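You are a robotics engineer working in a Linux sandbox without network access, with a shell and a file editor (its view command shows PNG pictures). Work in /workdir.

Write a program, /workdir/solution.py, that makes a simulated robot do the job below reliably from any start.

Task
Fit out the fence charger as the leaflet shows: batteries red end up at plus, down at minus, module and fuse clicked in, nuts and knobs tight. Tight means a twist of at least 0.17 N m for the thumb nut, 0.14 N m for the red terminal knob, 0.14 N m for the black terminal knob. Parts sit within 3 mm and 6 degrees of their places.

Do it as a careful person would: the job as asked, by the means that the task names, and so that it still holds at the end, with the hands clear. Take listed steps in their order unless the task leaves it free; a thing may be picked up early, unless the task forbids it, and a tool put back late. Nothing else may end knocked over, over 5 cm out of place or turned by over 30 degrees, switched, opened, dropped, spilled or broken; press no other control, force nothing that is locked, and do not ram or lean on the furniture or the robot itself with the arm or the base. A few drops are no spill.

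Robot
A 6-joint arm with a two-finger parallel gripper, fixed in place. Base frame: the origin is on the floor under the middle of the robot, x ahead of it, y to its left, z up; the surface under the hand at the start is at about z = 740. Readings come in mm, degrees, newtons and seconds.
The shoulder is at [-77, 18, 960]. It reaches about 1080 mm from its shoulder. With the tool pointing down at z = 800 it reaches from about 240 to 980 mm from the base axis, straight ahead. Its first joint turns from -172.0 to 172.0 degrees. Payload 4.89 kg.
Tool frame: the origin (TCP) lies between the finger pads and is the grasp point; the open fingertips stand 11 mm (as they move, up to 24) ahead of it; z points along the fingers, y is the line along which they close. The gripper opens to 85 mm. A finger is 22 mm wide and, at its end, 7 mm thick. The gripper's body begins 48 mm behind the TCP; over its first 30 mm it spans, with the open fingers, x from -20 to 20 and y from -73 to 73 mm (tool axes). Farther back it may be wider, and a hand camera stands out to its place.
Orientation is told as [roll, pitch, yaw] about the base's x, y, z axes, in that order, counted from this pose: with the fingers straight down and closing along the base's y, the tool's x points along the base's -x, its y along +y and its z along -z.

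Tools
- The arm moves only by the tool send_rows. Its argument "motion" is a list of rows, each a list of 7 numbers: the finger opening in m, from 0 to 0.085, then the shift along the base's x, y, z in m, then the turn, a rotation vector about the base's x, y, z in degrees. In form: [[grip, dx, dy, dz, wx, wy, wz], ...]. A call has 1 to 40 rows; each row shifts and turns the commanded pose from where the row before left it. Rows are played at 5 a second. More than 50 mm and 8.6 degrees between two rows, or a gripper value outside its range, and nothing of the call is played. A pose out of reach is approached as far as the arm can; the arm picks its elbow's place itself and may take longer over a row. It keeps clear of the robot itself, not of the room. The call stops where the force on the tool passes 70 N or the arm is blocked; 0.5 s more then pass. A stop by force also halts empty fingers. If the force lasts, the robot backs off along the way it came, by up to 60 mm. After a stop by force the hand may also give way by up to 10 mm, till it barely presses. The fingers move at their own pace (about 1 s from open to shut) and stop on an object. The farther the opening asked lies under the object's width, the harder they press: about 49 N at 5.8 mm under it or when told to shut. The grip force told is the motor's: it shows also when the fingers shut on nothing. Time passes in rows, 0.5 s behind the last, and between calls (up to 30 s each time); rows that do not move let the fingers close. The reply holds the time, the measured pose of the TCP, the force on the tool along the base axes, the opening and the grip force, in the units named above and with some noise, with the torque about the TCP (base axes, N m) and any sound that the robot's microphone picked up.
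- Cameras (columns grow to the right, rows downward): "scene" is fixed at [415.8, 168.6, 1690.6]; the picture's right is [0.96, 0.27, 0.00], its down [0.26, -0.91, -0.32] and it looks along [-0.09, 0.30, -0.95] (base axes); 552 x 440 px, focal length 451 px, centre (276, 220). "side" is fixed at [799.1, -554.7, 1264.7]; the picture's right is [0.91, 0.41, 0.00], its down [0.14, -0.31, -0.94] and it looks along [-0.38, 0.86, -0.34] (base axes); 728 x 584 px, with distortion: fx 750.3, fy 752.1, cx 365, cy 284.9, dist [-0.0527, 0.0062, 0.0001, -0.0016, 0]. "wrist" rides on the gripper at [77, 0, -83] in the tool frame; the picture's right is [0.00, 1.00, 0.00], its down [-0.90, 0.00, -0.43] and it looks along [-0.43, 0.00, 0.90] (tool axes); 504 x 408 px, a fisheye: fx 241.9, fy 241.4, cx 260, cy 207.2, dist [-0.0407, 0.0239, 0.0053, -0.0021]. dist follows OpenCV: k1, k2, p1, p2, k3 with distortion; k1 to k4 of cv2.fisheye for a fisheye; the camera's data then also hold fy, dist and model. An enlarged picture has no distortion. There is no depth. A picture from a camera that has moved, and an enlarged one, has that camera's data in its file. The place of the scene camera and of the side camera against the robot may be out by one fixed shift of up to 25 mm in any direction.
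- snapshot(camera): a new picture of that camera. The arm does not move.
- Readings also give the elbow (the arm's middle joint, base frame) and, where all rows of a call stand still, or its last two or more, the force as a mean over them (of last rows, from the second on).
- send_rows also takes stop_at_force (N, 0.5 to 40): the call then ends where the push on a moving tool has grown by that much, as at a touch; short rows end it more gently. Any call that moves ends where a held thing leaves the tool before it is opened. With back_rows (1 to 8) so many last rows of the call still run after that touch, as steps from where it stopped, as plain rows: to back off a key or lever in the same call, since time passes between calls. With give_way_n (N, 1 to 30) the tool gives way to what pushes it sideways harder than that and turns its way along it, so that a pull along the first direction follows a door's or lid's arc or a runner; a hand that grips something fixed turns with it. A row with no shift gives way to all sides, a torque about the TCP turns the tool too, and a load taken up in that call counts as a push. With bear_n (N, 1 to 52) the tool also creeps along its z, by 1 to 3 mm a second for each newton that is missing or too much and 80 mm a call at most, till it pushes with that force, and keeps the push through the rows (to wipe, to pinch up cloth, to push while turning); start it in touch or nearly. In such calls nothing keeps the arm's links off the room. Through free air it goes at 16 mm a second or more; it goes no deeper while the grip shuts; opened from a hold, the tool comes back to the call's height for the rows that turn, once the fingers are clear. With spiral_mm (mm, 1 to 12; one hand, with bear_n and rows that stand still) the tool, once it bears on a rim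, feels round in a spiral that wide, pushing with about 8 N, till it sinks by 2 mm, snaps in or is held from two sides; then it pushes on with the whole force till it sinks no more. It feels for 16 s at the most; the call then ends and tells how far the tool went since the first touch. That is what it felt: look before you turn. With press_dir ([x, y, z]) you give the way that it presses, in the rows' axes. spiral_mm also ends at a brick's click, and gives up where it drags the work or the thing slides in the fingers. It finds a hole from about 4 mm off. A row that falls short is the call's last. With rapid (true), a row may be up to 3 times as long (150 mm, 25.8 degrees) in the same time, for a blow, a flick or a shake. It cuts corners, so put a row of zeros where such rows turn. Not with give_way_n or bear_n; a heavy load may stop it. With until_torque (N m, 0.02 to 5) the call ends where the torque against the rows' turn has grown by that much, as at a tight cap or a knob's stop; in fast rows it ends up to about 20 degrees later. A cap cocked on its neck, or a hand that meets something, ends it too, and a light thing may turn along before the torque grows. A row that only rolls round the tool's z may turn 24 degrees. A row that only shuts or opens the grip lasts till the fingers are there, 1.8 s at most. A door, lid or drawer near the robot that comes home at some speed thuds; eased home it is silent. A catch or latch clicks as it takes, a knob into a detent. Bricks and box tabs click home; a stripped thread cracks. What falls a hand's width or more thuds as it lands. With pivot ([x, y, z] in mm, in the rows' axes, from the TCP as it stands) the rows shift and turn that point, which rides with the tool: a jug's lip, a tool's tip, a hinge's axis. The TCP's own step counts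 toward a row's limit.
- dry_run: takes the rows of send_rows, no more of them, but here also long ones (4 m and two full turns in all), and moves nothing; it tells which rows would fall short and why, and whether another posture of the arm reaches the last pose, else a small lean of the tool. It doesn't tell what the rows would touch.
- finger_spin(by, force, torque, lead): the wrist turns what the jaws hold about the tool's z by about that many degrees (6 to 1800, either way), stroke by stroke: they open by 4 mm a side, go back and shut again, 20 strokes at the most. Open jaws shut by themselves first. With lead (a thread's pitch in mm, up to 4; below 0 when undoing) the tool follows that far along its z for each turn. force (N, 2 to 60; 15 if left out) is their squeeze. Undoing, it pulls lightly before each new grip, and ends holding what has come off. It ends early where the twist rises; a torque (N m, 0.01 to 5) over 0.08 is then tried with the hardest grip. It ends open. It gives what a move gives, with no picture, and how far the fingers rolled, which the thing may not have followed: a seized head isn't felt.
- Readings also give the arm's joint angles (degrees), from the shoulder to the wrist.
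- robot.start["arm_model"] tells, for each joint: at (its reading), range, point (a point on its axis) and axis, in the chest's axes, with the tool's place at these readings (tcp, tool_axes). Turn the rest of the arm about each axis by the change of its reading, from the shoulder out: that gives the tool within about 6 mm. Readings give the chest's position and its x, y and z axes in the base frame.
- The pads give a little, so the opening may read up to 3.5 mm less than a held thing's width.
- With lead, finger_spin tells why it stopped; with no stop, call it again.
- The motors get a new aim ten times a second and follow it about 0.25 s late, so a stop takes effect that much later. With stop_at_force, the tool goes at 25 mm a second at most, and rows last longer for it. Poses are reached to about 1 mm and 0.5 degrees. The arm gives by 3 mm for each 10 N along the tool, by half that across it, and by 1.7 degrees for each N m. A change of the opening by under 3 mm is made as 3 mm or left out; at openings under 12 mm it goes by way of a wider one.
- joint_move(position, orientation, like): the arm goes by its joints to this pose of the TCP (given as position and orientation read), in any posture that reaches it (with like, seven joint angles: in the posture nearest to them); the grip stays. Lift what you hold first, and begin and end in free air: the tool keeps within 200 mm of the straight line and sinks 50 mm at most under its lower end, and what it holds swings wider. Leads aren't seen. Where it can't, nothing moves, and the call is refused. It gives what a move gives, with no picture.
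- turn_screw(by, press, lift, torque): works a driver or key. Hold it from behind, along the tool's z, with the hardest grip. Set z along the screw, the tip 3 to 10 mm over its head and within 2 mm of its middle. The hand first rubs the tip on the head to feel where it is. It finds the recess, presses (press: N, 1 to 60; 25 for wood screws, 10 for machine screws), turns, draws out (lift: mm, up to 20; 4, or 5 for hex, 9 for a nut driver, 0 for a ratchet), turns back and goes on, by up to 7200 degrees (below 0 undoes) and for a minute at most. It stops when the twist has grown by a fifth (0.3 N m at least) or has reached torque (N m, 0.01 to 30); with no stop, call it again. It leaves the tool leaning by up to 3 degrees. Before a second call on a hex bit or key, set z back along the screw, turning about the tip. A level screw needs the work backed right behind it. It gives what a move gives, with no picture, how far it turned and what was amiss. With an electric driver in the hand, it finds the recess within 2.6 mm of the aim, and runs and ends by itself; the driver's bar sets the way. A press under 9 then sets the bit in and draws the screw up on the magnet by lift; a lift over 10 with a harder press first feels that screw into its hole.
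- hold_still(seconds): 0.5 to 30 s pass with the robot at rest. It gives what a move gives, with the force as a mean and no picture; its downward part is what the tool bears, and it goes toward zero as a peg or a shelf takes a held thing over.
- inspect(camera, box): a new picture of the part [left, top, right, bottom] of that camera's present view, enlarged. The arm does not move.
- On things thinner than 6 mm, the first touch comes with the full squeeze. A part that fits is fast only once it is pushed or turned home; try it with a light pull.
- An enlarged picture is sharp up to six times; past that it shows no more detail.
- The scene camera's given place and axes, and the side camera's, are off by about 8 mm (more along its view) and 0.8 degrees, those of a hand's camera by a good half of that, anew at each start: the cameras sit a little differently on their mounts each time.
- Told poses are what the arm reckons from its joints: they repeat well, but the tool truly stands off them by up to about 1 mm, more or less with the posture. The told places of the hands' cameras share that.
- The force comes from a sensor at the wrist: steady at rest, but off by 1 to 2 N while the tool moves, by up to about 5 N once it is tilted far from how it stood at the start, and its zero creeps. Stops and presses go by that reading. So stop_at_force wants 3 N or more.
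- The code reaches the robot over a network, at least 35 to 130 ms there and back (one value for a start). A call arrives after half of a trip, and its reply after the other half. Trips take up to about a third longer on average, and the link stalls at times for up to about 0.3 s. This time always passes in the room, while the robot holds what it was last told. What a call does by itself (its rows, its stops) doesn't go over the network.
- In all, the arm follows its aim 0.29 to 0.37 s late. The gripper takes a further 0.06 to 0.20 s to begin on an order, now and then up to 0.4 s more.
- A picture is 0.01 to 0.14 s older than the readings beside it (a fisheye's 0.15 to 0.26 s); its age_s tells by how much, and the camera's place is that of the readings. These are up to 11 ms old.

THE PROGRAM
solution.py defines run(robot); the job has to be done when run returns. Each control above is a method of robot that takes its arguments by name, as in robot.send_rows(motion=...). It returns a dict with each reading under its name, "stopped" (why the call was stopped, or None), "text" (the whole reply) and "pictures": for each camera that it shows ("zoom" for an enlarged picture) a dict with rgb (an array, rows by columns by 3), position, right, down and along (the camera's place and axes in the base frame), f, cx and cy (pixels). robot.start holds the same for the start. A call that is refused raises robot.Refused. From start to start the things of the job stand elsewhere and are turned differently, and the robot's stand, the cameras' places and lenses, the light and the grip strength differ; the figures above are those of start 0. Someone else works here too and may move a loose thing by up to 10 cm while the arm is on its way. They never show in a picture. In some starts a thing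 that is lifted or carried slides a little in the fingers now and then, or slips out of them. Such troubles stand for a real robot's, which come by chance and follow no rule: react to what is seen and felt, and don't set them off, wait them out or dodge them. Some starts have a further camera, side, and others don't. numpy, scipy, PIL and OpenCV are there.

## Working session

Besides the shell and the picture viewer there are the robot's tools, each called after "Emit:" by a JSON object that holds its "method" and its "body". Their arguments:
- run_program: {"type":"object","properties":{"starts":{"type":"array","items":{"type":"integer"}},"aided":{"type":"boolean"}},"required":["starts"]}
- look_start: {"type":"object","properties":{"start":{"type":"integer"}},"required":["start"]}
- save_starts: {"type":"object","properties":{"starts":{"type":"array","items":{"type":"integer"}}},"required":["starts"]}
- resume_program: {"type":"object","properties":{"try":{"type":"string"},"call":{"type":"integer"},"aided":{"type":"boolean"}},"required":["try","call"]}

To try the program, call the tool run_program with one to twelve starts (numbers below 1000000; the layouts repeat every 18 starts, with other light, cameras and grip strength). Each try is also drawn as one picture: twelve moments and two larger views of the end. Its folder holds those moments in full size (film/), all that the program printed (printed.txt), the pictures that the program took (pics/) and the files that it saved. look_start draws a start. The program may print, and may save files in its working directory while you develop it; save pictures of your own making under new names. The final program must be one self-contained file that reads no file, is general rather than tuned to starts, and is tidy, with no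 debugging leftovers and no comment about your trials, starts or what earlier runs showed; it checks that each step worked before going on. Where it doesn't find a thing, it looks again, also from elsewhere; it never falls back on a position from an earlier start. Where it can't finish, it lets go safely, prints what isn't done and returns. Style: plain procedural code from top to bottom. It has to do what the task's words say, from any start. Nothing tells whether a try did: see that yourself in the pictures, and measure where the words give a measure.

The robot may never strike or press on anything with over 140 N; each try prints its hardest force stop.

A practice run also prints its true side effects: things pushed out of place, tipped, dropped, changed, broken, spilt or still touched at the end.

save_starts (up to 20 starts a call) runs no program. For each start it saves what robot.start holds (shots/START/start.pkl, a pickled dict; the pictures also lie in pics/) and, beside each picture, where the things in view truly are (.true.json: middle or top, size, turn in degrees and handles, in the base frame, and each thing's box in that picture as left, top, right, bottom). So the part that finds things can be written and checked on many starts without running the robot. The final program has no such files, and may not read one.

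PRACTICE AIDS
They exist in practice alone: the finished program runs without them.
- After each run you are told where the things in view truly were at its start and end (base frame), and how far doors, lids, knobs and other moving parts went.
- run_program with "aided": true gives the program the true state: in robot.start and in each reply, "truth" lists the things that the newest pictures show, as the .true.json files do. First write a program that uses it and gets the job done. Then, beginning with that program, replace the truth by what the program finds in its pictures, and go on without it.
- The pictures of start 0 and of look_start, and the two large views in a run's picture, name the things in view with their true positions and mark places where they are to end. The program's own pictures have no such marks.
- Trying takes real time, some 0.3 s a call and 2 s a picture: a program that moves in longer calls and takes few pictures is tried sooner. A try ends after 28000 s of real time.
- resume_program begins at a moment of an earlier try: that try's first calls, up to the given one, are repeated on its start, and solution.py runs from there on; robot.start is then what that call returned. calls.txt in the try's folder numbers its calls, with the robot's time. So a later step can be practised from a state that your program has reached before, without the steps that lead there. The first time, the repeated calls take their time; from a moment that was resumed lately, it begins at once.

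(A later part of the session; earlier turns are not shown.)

```bash
cd /workdir; cat p1.py
```

```text
"""Fits out the fence charger: batteries, cover, thumb nuts, pulse module, fuse and terminal knobs.

Everything is measured with the hand camera, which is first calibrated on the markings of the case.
Each part is found by its colour, located by fitting its outline, measured again in the hand,
and set in by feel. Grips and paths are checked against a model of the hand, the arm and the scene.
"""
import functools
import itertools

import cv2
import numpy as np
from scipy.optimize import least_squares
from scipy.spatial import ConvexHull
from scipy.spatial.transform import Rotation

W = {}  # what is known of the robot and the scene


# ------------------------------------------------------------------ geometry
# Lengths are in mm and angles in degrees. Poses are 4 x 4 matrices.
# A twist is a shift followed by a rotation vector.

X, Y, Z = np.eye(3)
FREE = np.eye(6)
ON_TABLE = FREE[[0, 1, 5]]
UPRIGHT_MOVES = FREE[[0, 1, 2, 5]]
inv = np.linalg.inv
norm = np.linalg.norm


def shift(v):
    pose = np.eye(4)
    pose[:3, 3] = v
    return pose


def turn(v):
    pose = np.eye(4)
    pose[:3, :3] = cv2.Rodrigues(np.radians(v))[0]
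    return pose


def turn_of(pose):
    return Rotation.from_matrix(pose[:3, :3]).as_rotvec(degrees=True)


def apply(pose, points):
    return np.asarray(points) @ pose[:3, :3].T + pose[:3, 3]


def heading(v):
    return np.degrees(np.arctan2(v[1], v[0]))


def towards(angle):
    return turn(angle * Z)[:3, 0]


def wrap(angle):
    return (angle + 180) % 360 - 180


def raised(pose, height):
    return shift(height * Z) @ pose


def nudged(pose, twist):
    """The pose shifted by twist[:3] and turned about its own origin by twist[3:]."""
    result = turn(twist[3:]) @ pose
    result[:3, 3] = pose[:3, 3] + twist[:3]
    return result


def twist_between(a, b):
    return np.r_[b[:3, 3] - a[:3, 3], turn_of(b @ inv(a))]


def level_grid(middle, half, step):
    d = np.arange(-half, half + step / 2, step)
    x, y = np.meshgrid(d, d)
    return np.dstack([x, y, 0 * x]) + middle


def block(length, width, low, high, x=0., y=0., bevel=0.):
    half = np.array([length, width, high - low]) / 2
    signs = np.array([[i, j, k] for i in (-1, 1) for j in (-1, 1) for k in (-1, 1)])
    corners = np.vstack([signs * (half - bevel * (1 - axis)) for axis in (X, Y, Z)])
    return np.unique(corners + [x, y, (low + high) / 2], axis=0)


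def lathe(profile, x=0., y=0.):
    a = np.radians(np.arange(0, 360, 10))
    return np.vstack([np.c_[x + r * np.cos(a), y + r * np.sin(a), z + 0 * a] for r, z in profile])


def planes_of(points):
    return np.unique(ConvexHull(points).equations.round(6), axis=0)


def solid(points, colour=None):
    """A convex piece. Only pieces with a colour are looked for in pictures."""
    return dict(points=points, colour=colour, planes=planes_of(points), face=0)


def mark(points, colour=None, face=1):
    """A flat outline, seen from above (face 1) or from below (face -1)."""
    return dict(points=points, colour=colour, planes=None, face=face)


# ------------------------------------------------------------------ the kit
# A part's origin is the middle of its lower end, with z up (a battery's red end is its top).
# The case's origin is the middle of its top, with x towards the sockets.

UPRIGHT, ON_SIDE, ON_EDGE, UPTURNED = np.eye(4), turn(90 * X), turn(90 * Y), turn(180 * X)
CASE_HEIGHT = 48.
BORES = [(x, y) for y in (-23.6, 23.6) for x in (-107.2, -60., -12.8)]
SIGNS = [(x, np.sign(y) * 54.1) for x, y in BORES]
BORE_DEPTH, BATTERY_LENGTH = 39.8, 61.5
SEATS = {
    'cover': [shift([-60, 0, 0])],
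    'nut': [shift([16, 0, 26.5]), shift([-136, 0, 26.5])],
    'module': [shift([117.1, 32, -10])],
    'fuse': [shift([62.1, 32, -10])],
    'red knob': [shift([65.9, -38, 0])],
    'black knob': [shift([122.1, -38, 0])],
}
# How far over its seat a part first meets what it goes onto or into.
ENTRY = {'battery': BORE_DEPTH, 'cover': 18.5, 'nut': 15.5, 'module': 10, 'fuse': 10, 'red knob': 16, 'black knob': 16}
THREADED = ('nut', 'red knob', 'black knob')
ROUND = ('battery', *THREADED)
PLUGS = ('module', 'fuse')
# How far over its seat a part may be let go.
SHORT_OF_SEAT = {'battery': (10, 15, 20, 25, 29), 'cover': (0,), 'nut': (6,), 'module': (0, 4), 'fuse': (0, 4),
                 'red knob': (6,), 'black knob': (6,)}
LEAST_TWIST = {'nut': .17, 'red knob': .14, 'black knob': .14}  # N m

KNOB = [(13, 4.3), (13.3, 15.7), (12.7, 20.4), (9.5, 21.3), (5.7, 21.9), (1, 22.2)]
LEAFLET_FRONT = np.array([[x, y, z] for x in (-210., 210.) for y, z in ((0, 0), (149, 265))])
SHAPES = {
    'case': [solid(block(300, 124, -CASE_HEIGHT, 0), 'green')]
    + [solid(lathe([(3, 0), (3, 42)], *seat[:2, 3])) for seat in SEATS['nut']]
    + [solid(lathe([(3, 0), (3, 16)], *SEATS[c + ' knob'][0][:2, 3])) for c in ('red', 'black')]
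    + [mark(lathe([(17, 0)], *SEATS[c + ' knob'][0][:2, 3]), c) for c in ('red', 'black')]
    + [mark(lathe([(6.4, 0)], *xy)) for xy in SIGNS]
    + [mark(block(length - line, width - line, 0, 0, *SEATS[kind][0][:2, 3]))
       for kind, length, width in (('module', 50.7, 36.7), ('fuse', 36.7, 16.7)) for line in (0, 4.4)],
    'battery': [solid(lathe([(15.6, 0), (16.55, 1), (16.55, 41.5)]), 'blue'),
                solid(lathe([(16.55, 41.5), (16.55, 58.6), (15.6, 59.6)]), 'red'),
                mark(lathe([(4.65, BATTERY_LENGTH)])), mark(lathe([(11, 0)]), face=-1)],
    'cover': [solid(block(172, 92, 0, 26.5, bevel=.4), 'grey'), solid(block(50, 14, 26.5, 42.5), 'grey'),
              mark(block(166.5, 86.5, 0, 0), face=-1)] + [mark(lathe([(3.75, 26.5)], x)) for x in (-76, 76)],
    'nut': [solid(lathe([(12.3, 4), (12.3, 14)]), 'brass'), solid(lathe([(8, 0), (8, 4)]), 'brass'),
            mark(lathe([(12.28, 14)]), 'brass'), mark(lathe([(4.2, 14)])),
            mark(lathe([(12.28, 4)]), 'brass', -1), mark(lathe([(8, 0)]), face=-1), mark(lathe([(4.2, 0)]), face=-1)],
    **{f'{colour} knob': [solid(lathe(KNOB), colour), solid(lathe([(8, 0), (8, 4.3)]), colour),
                          mark(lathe(KNOB[2:3])), mark(lathe([(8, 0)]), face=-1), mark(lathe([(3.9, 0)]), face=-1)]
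       for colour in ('red', 'black')},
    'module': [solid(block(43.9, 29.7, 10, 48, bevel=1.1), 'orange'), solid(block(24.2, 8, 0, 10, bevel=.3), 'black'),
               mark(block(35.8, 21.6, 48, 48), 'grey')],
    'fuse': [solid(block(29, 8.9, 10, 32, bevel=.75), 'yellow'), solid(block(20, 2.5, .6, 10), 'grey')],
    'holder': [solid(block(56, 112, 0, 16), 'brown'),
               mark(block(25.5, 9.5, 16, 16, y=30), 'dark'), mark(block(22, 4.5, 16, 16, y=-30), 'dark')],
    'leaflet': [mark(LEAFLET_FRONT, 'grey'), solid(np.vstack([LEAFLET_FRONT, LEAFLET_FRONT[::2] + 193 * Y]))],
}

# Ranges of log(red / green), log(blue / green) and log(green), counted from the table's wood.
COLOURS = {
    'wood': [(-.05, .05), (-.08, .15), (-.7, .6)],
    'brown': [(-.02, .12), (.14, .22), (-1.2, -.08)],
    'dark': [(-.4, .3), (-.1, .5), (-3., -.7)],
    'green': [(-.8, -.52), (.05, .22), (-1., .5)],
    'blue': [(-.85, -.48), (.54, 1.), (-.8, .8)],
    'red': [(.35, 1.), (.15, .42), (-1., .5)],
    'brass': [(-.26, -.07), (-.45, -.18), (-.3, 1.2)],
    'wood in brass': [(-.08, .18), (-.85, -.42), (-.5, .1)],
    'orange': [(.11, .35), (-.5, -.13), (-.4, .8)],
    'yellow': [(-.42, -.19), (-1.6, -.42), (.1, 1.3)],
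    'black': [(-.42, -.24), (.28, .48), (-1.6, -.1)],
    'grey': [(-.44, -.28), (.27, .46), (.25, 1.4)],
}
# The colour and width of the patch that gives each loose thing away.
PATCHES = {
    'battery': ('blue', 28), 'cover': ('grey', 80), 'module': ('orange', 34), 'fuse': ('yellow', 14),
    'nut': ('brass', 20), 'red knob': ('red', 20), 'black knob': ('black', 18), 'holder': ('brown', 50),
}
LEAST_SCORE = {'battery': .55, 'cover': .7, 'module': .46, 'fuse': .55, 'nut': .45, 'red knob': .55, 'black knob': .48,
               'holder': .35}
# How a thing may rest, likeliest first: orientation, height of its origin over the table,
# and the turn about the vertical after which it looks the same.
KNOB_RESTS = [(UPRIGHT, 0, 0), (turn(85 * X), 11.2, 360), (UPTURNED, 22, 0), (turn(42 * X), 5.3, 360)]
RESTS = {
    'battery': [(ON_SIDE, 22, 360), (ON_SIDE, 16.5, 360), (UPRIGHT, 0, 0), (UPTURNED, 60, 0)],
    'cover': [(UPRIGHT, 0, 180), (ON_SIDE, 46, 360), (UPTURNED, 42.5, 180), (turn(157.7 * X), 42, 360)],
    'nut': [(UPRIGHT, 0, 0), (ON_SIDE, 11.5, 360), (UPTURNED, 14, 0), (turn(45 * X), 5.6, 360)],
    'module': [(ON_SIDE, 15, 360), (UPRIGHT, 6, 180), (ON_EDGE, 22, 360), (UPTURNED, 48, 180)],
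    'fuse': [(ON_SIDE, 4.5, 360), (UPRIGHT, 6, 180), (ON_EDGE, 14.5, 360)],
    'red knob': KNOB_RESTS, 'black knob': KNOB_RESTS,
    'holder': [(UPRIGHT, 0, 360)],
}
# How a part may be set down on the table.
SET_DOWN = {kind: rests[:2 if kind in (*THREADED, 'cover') else 1] for kind, rests in RESTS.items()}
SET_DOWN.update(battery=RESTS['battery'][1:2], module=RESTS['module'][::2])
# Lying on the cover, the fuse can be taken with an almost level hand and so be set in almost upright.
FUSE_ON_COVER = [shift([-60, -33, 31]) @ turn(yaw * Z) @ ON_SIDE @ shift(-21 * Z) for yaw in (0, 25, -25, 45, -45)]
# How a part is gripped: its widths along its own y and x, and the heights on its axis at which
# the fingers take it from its top, from its side and from its bottom.
KNOB_GRIP = ((25, 25), (13, 12, 12))
GRIPS = {
    'battery': ((33, 33), (44.5, 30, 15.5)), 'cover': ((14, None), (35, 35, 35)), 'nut': ((24, 24), (8, 9, 9)),
    'module': ((30, 44), (36, 29, 24)), 'fuse': ((9, 29), (25.5, 22, 20)),
    'red knob': KNOB_GRIP, 'black knob': KNOB_GRIP,
}


def size_of(kind):
    return np.ptp(np.vstack([piece['points'] for piece in SHAPES[kind]]), axis=0).max()


def length_of(kind):
    return max(piece['points'][:, 2].max() for piece in SHAPES[kind])


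def middle_of(kind, pose):
    body = SHAPES[kind][0]['points']
    return apply(pose, (body.min(0) + body.max(0)) / 2)


def solids_of(kind):
    return [piece for piece in SHAPES[kind] if not piece['face']]


def planes_at(things):
    return [piece['planes'] @ inv(pose) for kind, pose in things for piece in solids_of(kind)]


def corners_at(things):
    return [apply(pose, piece['points']) for kind, pose in things for piece in solids_of(kind)]


def fitted_parts():
    return [(kind, W['case'] @ seat) for kind, seat in W['fitted']]


# ------------------------------------------------------------------ measuring in pictures

def view_of(picture, on_hand):
    told = shift(picture['position'])
    told[:3, :3] = Rotation.from_matrix([picture['right'], picture['down'], picture['along']]).as_matrix().T
    return dict(rgb=picture['rgb'].astype(np.float32), told=told, on_hand=on_hand, hand=[], screens=[],
                f=picture['f'], centre=np.array([picture['cx'], picture['cy']]))


def eye_of(view):
    return view['told'] @ W['mount'] if view['on_hand'] else view['told']


def project(view, points):
    c = apply(inv(eye_of(view)), points)
    return view['f'] * c[..., :2] / np.maximum(c[..., 2:], 1.) + view['centre']


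def on_level(view, pixel, height):
    eye = eye_of(view)
    ray = eye[:3, :3] @ np.r_[(pixel - view['centre']) / view['f'], 1]
    return eye[:3, 3] + ray * (height - eye[2, 3]) / min(ray[2], -.05)


def scale_at(view, point):
    """Pixels per mm."""
    return view['f'] / max(apply(inv(eye_of(view)), point)[2], 1.)


def frame_of(view):
    return np.array(view['rgb'].shape[1::-1])


def in_frame(view, pixels, margin=0.):
    return ((pixels > margin) & (pixels < frame_of(view) - 1 - margin)).all(-1)


def sample(image, pixels):
    pixels = pixels.astype(np.float32)
    return cv2.remap(image, pixels[..., 0], pixels[..., 1], cv2.INTER_LINEAR, borderMode=cv2.BORDER_REPLICATE)


def covered(view, bodies):
    """A mask of the pixels that these convex bodies take up."""
    mask = np.zeros(view['rgb'].shape[:2], np.uint8)
    for corners in bodies:
        pixels = np.clip(project(view, corners), -1e4, 1e4).astype(np.int32)
        cv2.fillConvexPoly(mask, cv2.convexHull(pixels), 1)
    return cv2.dilate(mask, np.ones((5, 5), np.uint8)) > 0


def colour_map(view, name):
    """How well each pixel matches a colour, from 0 to 1."""
    if 'tones' not in view:
        rgb = cv2.GaussianBlur(view['rgb'], (0, 0), 1.)
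        r, g, b = np.log(rgb + 6).transpose(2, 0, 1)
        tones = np.dstack([r - g, b - g, g])
        wood = (abs(tones[..., 0] - .42) < .14) & (abs(tones[..., 1] + .48) < .2) & (rgb[..., 0] < 245)
        if wood.mean() > .25:
            W['wood'] = np.median(tones[wood], axis=0)
        sums = np.dstack([(tones - W['wood']) * wood[..., None], np.float32(wood)])[::8, ::8]
        sums = cv2.resize(cv2.GaussianBlur(sums, (0, 0), 6), wood.shape[::-1])
        view['tones'] = tones - W['wood'] - sums[..., :3] / (sums[..., 3:] + .1)
        view['clipped'], view['washed'] = rgb[..., 0] > 246, rgb[..., 1] > 248
    if name not in view:
        low, high = np.array(COLOURS[name], np.float32).T
        under, over = np.maximum(low - view['tones'], 0), np.maximum(view['tones'] - high, 0)
        if name in ('orange', 'yellow', 'red'):  # a clipped channel hides how strong these are
            under[..., 0] *= np.where(view['clipped'], .08, 1)
            over[..., 1] *= np.where(view['clipped'], .3, 1)
        view[name] = np.exp(-(((under + over) / np.float32([.06, .08, .15])) ** 2).sum(2))
        if name in ('yellow', 'grey'):  # in sunlight these wash out to white
            view[name] = np.maximum(view[name], np.float32(.8) * view['washed'])
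        if name == 'brass':  # upright faces mirror the table
            view[name] = np.maximum(view[name], np.float32(.8) * colour_map(view, 'wood in brass'))
    return view[name]


def screened(eye, points, planes):
    """Which points a convex body hides from the eye."""
    a = planes[:, :3] @ eye + planes[:, 3] + .3
    b = points @ planes[:, :3].T + planes[:, 3] + .3
    t = a / np.where(abs(a - b) < 1e-9, 1e-9, a - b)
    enter = np.where((a > 0) & (b <= 0), t, 0).max(1)
    leave = np.where((a <= 0) & (b > 0), t, 1).min(1)
    return (enter < leave) & ~((a > 0) & (b > 0)).any(1)


def outline(kind, pose, view, others=()):
    """Points on a thing's outlines: places, pixels, outward normals, piece numbers, and which are in sight."""
    eye = eye_of(view)[:3, 3]
    own_eye = apply(inv(pose), eye)
    found = [np.zeros((0, 6))]
    for number, piece in enumerate(SHAPES[kind]):
        points = piece['points']
        if (own_eye[2] - points[0, 2]) * piece['face'] < 10 if piece['face'] else not piece['colour']:
            continue
        pixels = project(view, apply(pose, points))
        first = cv2.convexHull(pixels.astype(np.float32), returnPoints=False)[:, 0]
        second = np.roll(first, -1)
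        side = pixels[second] - pixels[first]
        ends = np.r_[0, np.cumsum(norm(side, axis=1))]
        count = int(np.clip(ends[-1] / 5, 10, 90))
        k, share = np.divmod(np.interp((np.arange(count) + .5) / count * ends[-1], ends, np.arange(len(ends))), 1)
        k = k.astype(int)
        own = points[first[k]] + share[:, None] * (points[second[k]] - points[first[k]])
        hidden = np.zeros(count, bool)
        for other in solids_of(kind):
            if other is not piece:  # there is no edge to see in front of a piece of the same colour
                blends = not piece['face'] and other['colour'] == piece['colour']
                hidden |= screened(own_eye, own + blends * (own - own_eye), other['planes'])
        normals = side[k, ::-1] * [1, -1] / norm(side[k], axis=1)[:, None]
        found.append(np.c_[apply(pose, own), normals, np.full(count, number)][~hidden])
    found = np.vstack(found)
    places = found[:, :3]
    pixels = project(view, places)
    seen = in_frame(view, pixels, 3)
    for planes in (*view['screens'], *others):
        seen &= ~screened(eye, places, planes)
    return places, pixels, found[:, 3:5], found[:, 5].astype(int), seen


def edge_offsets(view, pixels, normals, reach):
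    """How far along each normal the clearest colour edge lies, and how strong it is."""
    s = np.arange(-reach - 1.5, reach + 1.6, .5)
    line = pixels[:, None] + s[:, None] * normals[:, None]
    along = (normals[:, ::-1] * [1, -1])[:, None]
    profile = sum(sample(view['rgb'], line + k * along) for k in (-1, 0, 1)) / 3
    strength = norm(profile[:, 4:] - profile[:, :-4], axis=2)
    s = s[2:-2]
    rows = np.arange(len(pixels))
    k = (strength * np.exp(-.5 * (s / reach) ** 2))[:, 1:-1].argmax(1) + 1
    a, b, c = strength[rows, k - 1], strength[rows, k], strength[rows, k + 1]
    return s[k] + .5 * np.clip(.5 * (a - c) / np.minimum(a - 2 * b + c, -1e-6), -1, 1), b


def refine(kind, pose, views, freedoms, reach, others=(), calibrate=False):
    """Moves a thing along the given twists till its outlines lie on edges within reach (mm) in the views.

    A shorter twist is a stiffer freedom. Gives the pose and the share of the outline with an edge
    under it. With calibrate, the hand camera's seat on its mount is adjusted as well.
    """
    moved = np.zeros(len(freedoms) + 6 * calibrate)
    support = 0.
    for share in (1, 1, .6, .4, .25, .15, .15):
        rows = []
        for view in views:
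            places, pixels, normals, _, seen = outline(kind, pose, view, others)
            if seen.sum() < 8:
                continue
            places, normals, eye = places[seen], normals[seen], eye_of(view)
            c = apply(inv(eye), places)
            scales = view['f'] / c[:, 2]
            span = max(2.5, share * reach * np.median(scales))
            offsets, strength = edge_offsets(view, pixels[seen], normals, span)
            own = scales[:, None] * np.c_[normals, -(normals * c[:, :2]).sum(1) / c[:, 2]]
            world = own @ eye[:3, :3].T
            slope = np.c_[world, np.radians(np.cross(places - pose[:3, 3], world))] @ freedoms.T
            if calibrate:
                slope = np.c_[slope, -own, -np.radians(np.cross(c, own))]
            rows.append((slope, offsets, np.clip((strength - 6) / 25, 0, 1), scales, np.full(len(c), span)))
        if not rows:
            return pose, 0.
        slope, miss, weight, scales, spans = map(np.concatenate, zip(*rows))
        step = np.zeros(len(moved))
        for tolerance in (1., .5, .25, .25):
            w = weight / (1 + ((miss - slope @ step) / np.maximum(.5, tolerance * spans)) ** 2)
            step = np.linalg.solve(slope.T @ (w[:, None] * slope) + .05 * np.eye(len(step)),
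                                   slope.T @ (w * miss) - .05 * moved)
        moved += step
        pose = nudged(pose, step[:len(freedoms)] @ freedoms)
        if calibrate:
            W['mount'] = W['mount'] @ shift(step[-6:-3]) @ turn(step[-3:])
        support = np.mean((abs(miss - slope @ step) < np.maximum(1.2, .3 * scales)) & (weight > .3))
    return pose, support


def match(kind, pose, view, margin, shifts, others=()):
    """For each shift of a thing, how well its colours fill its outline and end there."""
    places, _, normals, numbers, seen = outline(kind, pose, view, others)
    total, count = np.zeros(len(shifts)), 0
    for number, piece in enumerate(SHAPES[kind]):
        use = (numbers == number) & seen
        if piece['colour'] and use.any():
            pixels = project(view, places[use] + shifts[:, None])
            across = normals[use] * max(1.5, margin * scale_at(view, places[use].mean(0)))
            inner, outer = pixels - across, pixels + across
            likeness = colour_map(view, piece['colour'])
            contrast = np.clip(norm(sample(view['rgb'], inner) - sample(view['rgb'], outer), axis=2) / 40, 0, 1)
            total += (contrast * (.25 + .75 * sample(likeness, inner)) * (1 - .7 * sample(likeness, outer))).sum(1)
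            count += use.sum()
    return total / max(count, 1) * min(1, seen.sum() / (.6 * len(seen) + 1))


def best_match(kind, poses, view, reach, others=(), margin=None, plane=UPRIGHT, freedoms=ON_TABLE):
    """The best of these poses, each tried within reach in the plane and then fitted, and its score."""
    margin = margin or np.clip(size_of(kind) / 14, 1.8, 7)
    shifts = level_grid(np.zeros(3), margin * np.ceil(reach / margin), margin).reshape(-1, 3) @ plane[:3, :3].T
    scores = np.array([match(kind, pose, view, margin, shifts, others) for pose in poses])
    i, k = np.unravel_index(scores.argmax(), scores.shape)
    starts = [shift(shifts[k]) @ poses[i]] + list(poses) * int(len(poses) == 1 and shifts[k].any())
    if scores[i, k] < .15:
        return starts[0], 0.
    fits = [refine(kind, pose, [view], freedoms, 1.2 * margin, others) for pose in starts]
    return max(((pose, np.sqrt(support * match(kind, pose, view, 1.8, np.zeros((1, 3)), others)[0]))
                for pose, support in fits), key=lambda fit: fit[1])


def right_way_up(kind, pose, view):
    """False if the holes that tell a knob's or the cover's top from its bottom speak against this pose."""
    eye = apply(inv(pose), eye_of(view)[:3, 3])
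    if not ('knob' in kind or kind == 'cover') or abs(eye[2]) < .7 * norm(eye):
        return True
    if kind == 'cover':
        rings = apply(pose, [lathe([(radius, 26.5 * (eye[2] > 0))], x) for radius in (1.2, 6.2) for x in (-76, 76)])
        inner, outer = np.median(sample(view['rgb'], project(view, rings)).sum(2), axis=1).reshape(2, 2)
        return (inner < .6 * outer).all() == (eye[2] > 0) or not in_frame(view, project(view, rings)).all()
    rings = apply(pose, [lathe([(radius, length_of(kind) * (eye[2] > 0))]) for radius in (1.2, 6.2)])
    inner, outer = np.median(sample(view['rgb'], project(view, rings)).sum(2), axis=1)
    return (inner < .6 * outer) == (eye[2] < 0)


def identify(kind, view, pixel, level, others):
    """The likeliest pose of a thing that rests on this level and is seen about this pixel, and its score."""
    results = []
    for rank, (orientation, height, period) in enumerate(RESTS[kind]):
        rest = raised(orientation, level + height)
        middle = middle_of(kind, rest)
        place = on_level(view, pixel, middle[2])
        poses = [shift(place) @ turn(yaw * Z) @ shift(-middle) @ rest for yaw in range(0, max(period, 1), 12)]
        pose, score = best_match(kind, poses, view, .35 * PATCHES[kind][1] + 3, others)
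        results.append((pose, score - .012 * rank - .15 * (not right_way_up(kind, pose, view))))
    return max(results, key=lambda result: result[1])


def possible(kind, pose):
    """False if a loose part in this pose would reach into the table or the case."""
    bodies, case = corners_at([(kind, pose)]), planes_at([('case', W['case'])])[0]
    sunk = max(W['table'] - np.vstack(bodies)[:, 2].min(), -(bodies[0] @ case[:, :3].T + case[:, 3]).max(1).min())
    return sunk < 3.5


def fit_freely(kind, guess, views, others):
    """The pose in which a thing near the guessed one, lying any way up, best explains the views, and its score."""
    place, margin = middle_of(kind, guess), np.clip(size_of(kind) / 14, 2.5, 7)
    cube = np.array(list(itertools.product(range(-10, 11), repeat=3)))
    votes = 1.
    for view in views:
        likeness = colour_map(view, PATCHES[kind][0])
        likeness = cv2.GaussianBlur(likeness, (0, 0), PATCHES[kind][1] * scale_at(view, place) / 4)
        votes = votes * sample(likeness, project(view, place + 3 * cube[None]))[0]
    middle = place + 3 * cube[votes.argmax()]
    tumbled = [turn(v) for v in Rotation.random(250 if kind in ROUND else 800, 0).as_rotvec(degrees=True)]
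    resting = [[turn(yaw * Z) @ rest for yaw in range(0, max(period, 1), 12)] for rest, _, period in RESTS[kind]]
    groups = [[shift(middle) @ orientation @ shift(-middle_of(kind, UPRIGHT)) for orientation in orientations]
              for orientations in [tumbled] + resting]
    level = np.vstack(corners_at([(kind, guess)]))[:, 2].min()
    for pose in [guess] + [identify(kind, view, project(view, place), level, others)[0] for view in views]:
        groups.append([raised(pose, height) for height in range(0, 30, 4)])
    shifts = margin * cube[(abs(cube) < [2, 2, 3]).all(1)]
    results = []
    for poses in groups:
        scores = np.array([sum(match(kind, pose, view, margin, shifts, others) for view in views) for pose in poses])
        for i in np.argsort(-scores.max(1))[:10 if poses is groups[0] else 2]:
            pose = shift(shifts[scores[i].argmax()]) @ poses[i]
            for reach in (1.6 * margin, 2.5):
                pose, support = refine(kind, pose, views, FREE, reach, others)
            colours = np.mean([match(kind, pose, view, 1.8, np.zeros((1, 3)), others) for view in views])
            doubts = np.mean([not right_way_up(kind, pose, view) for view in views])
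            results.append((pose, np.sqrt(support * colours) * possible(kind, pose) - .25 * doubts))
    return max(results, key=lambda result: result[1])


def table_mask(view):
    wood = cv2.morphologyEx(np.uint8(colour_map(view, 'wood') > .5), cv2.MORPH_OPEN, np.ones((9, 9), np.uint8))
    mask = np.zeros_like(wood)
    if wood.any():
        cv2.fillConvexPoly(mask, cv2.convexHull(cv2.findNonZero(wood)), 1)
    return mask > 0


def patches(view, kind, allowed):
    """The pixels at which patches of the kind's colour stand out, clearest first."""
    colour, width = PATCHES[kind]
    scale = scale_at(view, on_level(view, frame_of(view) / 2, W['table']))
    size = max(3, int(width * scale))
    likeness = colour_map(view, colour) * allowed
    share = cv2.blur(likeness, (size, size)) - .8 * cv2.blur(likeness, (3 * size, 3 * size))
    share = cv2.GaussianBlur(share, (0, 0), size / 6)
    found = []
    while len(found) < 8 and share.max() > .15:
        row, column = np.unravel_index(share.argmax(), share.shape)
        found.append(np.array([column, row], float))
        cv2.circle(share, (int(column), int(row)), int(1.25 * max(size, 20 * scale)), 0, -1)
    return found


def things_in(view):
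    """The loose things in a view, and a mask of the table that it shows."""
    fixed = [('case', W['case']), ('leaflet', W['leaflet'])] + fitted_parts()
    shown = table_mask(view) & ~covered(view, view['hand'] + corners_at(fixed))
    allowed = shown.copy()
    things = []
    for kind in PATCHES:
        for pixel in patches(view, kind, allowed):
            if not allowed[int(pixel[1]), int(pixel[0])]:
                continue
            before = [(t['kind'], t['pose']) for t in things if t['kind'] != kind]
            pose, score = identify(kind, view, pixel, W['table'], planes_at(fixed[:1] + before))
            if score > LEAST_SCORE[kind] - .15 * (kind == W['astray']):
                things.append(dict(kind=kind, pose=pose, score=score))
                if score > .65:
                    allowed &= ~covered(view, corners_at([(kind, pose)]))
    return things, shown


def green_patch(view):
    """Middle, heading and area of the largest green patch at the height of the case's top."""
    grid = level_grid(on_level(view, frame_of(view) / 2, W['table'] + CASE_HEIGHT), 750, 3.)
    pixels = project(view, grid)
    green = np.uint8((sample(colour_map(view, 'green'), pixels) > .4) & in_frame(view, pixels))
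    green = cv2.morphologyEx(green, cv2.MORPH_CLOSE, np.ones((3, 3), np.uint8))
    rims = cv2.findContours(green, cv2.RETR_EXTERNAL, cv2.CHAIN_APPROX_SIMPLE)[0]
    if not rims:
        return None, 0., 0.
    rim = max(rims, key=cv2.contourArea)
    (x, y), (a, b), angle = cv2.minAreaRect(rim)
    return grid[0, 0] + [3 * x, 3 * y, 0], angle + 90 * (b > a), 9 * cv2.contourArea(rim)


def case_in(view):
    middle, yaw, area = green_patch(view)
    if area < 12000:
        return None, 0.
    results = []
    for flip in (0, 180):
        poses = [shift(middle) @ turn((yaw + flip + extra) * Z) for extra in range(-9, 10, 3)]
        pose = best_match('case', poses, view, 24, margin=4.)[0]
        results.append(refine('case', pose, [view], UPRIGHT_MOVES, 4.))
    return max(results, key=lambda result: result[1])


def reconcile(views):
    """Finds the case in each view by itself, and seats the hand camera so that the views agree; gives the case."""
    corners, poses = block(300, 124, 0, 0), [W['case'] @ turn(yaw * Z) for yaw in (-3, 0, 3)]
    seen = [project(view, apply(best_match('case', poses, view, 44, margin=4.)[0], corners)) for view in views]

    def misses(x):
        W['mount'] = shift(x[:3]) @ turn(x[3:6])
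        places = apply(nudged(W['case'], x[6:] @ UPRIGHT_MOVES), corners)
        return np.r_[np.ravel([project(view, places) for view in views]) - np.ravel(seen), x[:3] / 2, x[3:6] * 4]

    x = least_squares(misses, np.zeros(10), loss='soft_l1', f_scale=4.).x
    W['mount'] = shift(x[:3]) @ turn(x[3:6])
    return nudged(W['case'], x[6:] @ UPRIGHT_MOVES)


def plus_bores(view, case):
    """Which bores are marked with a red plus; None unless all six signs are plain."""
    rings = np.array([lathe([(5.2, 0)], *xy) for xy in SIGNS])
    pixels = project(view, apply(case, rings))
    r, g, _ = sample(view['rgb'], pixels).mean(1).T + 6
    redness = np.log(r / g)
    if in_frame(view, pixels).all() and ((redness > .4) | (abs(redness) < .25)).all():
        return list(redness > .4)
    return None


def battery_shows(view, seat):
    """Whether the right end of a battery, red or bare metal, is seen over this seat's bore."""
    rings = [lathe([ring], *seat[:2, 3]) for ring in ((7.5, 21), (21, 0))]
    end, around = np.log(np.median(sample(view['rgb'], project(view, apply(W['case'], rings))), axis=1) + 6)
    red = end[0] - end[1] > .5
    return red if seat[2, 2] > 0 else not red and end[1] - around[1] > .4
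```

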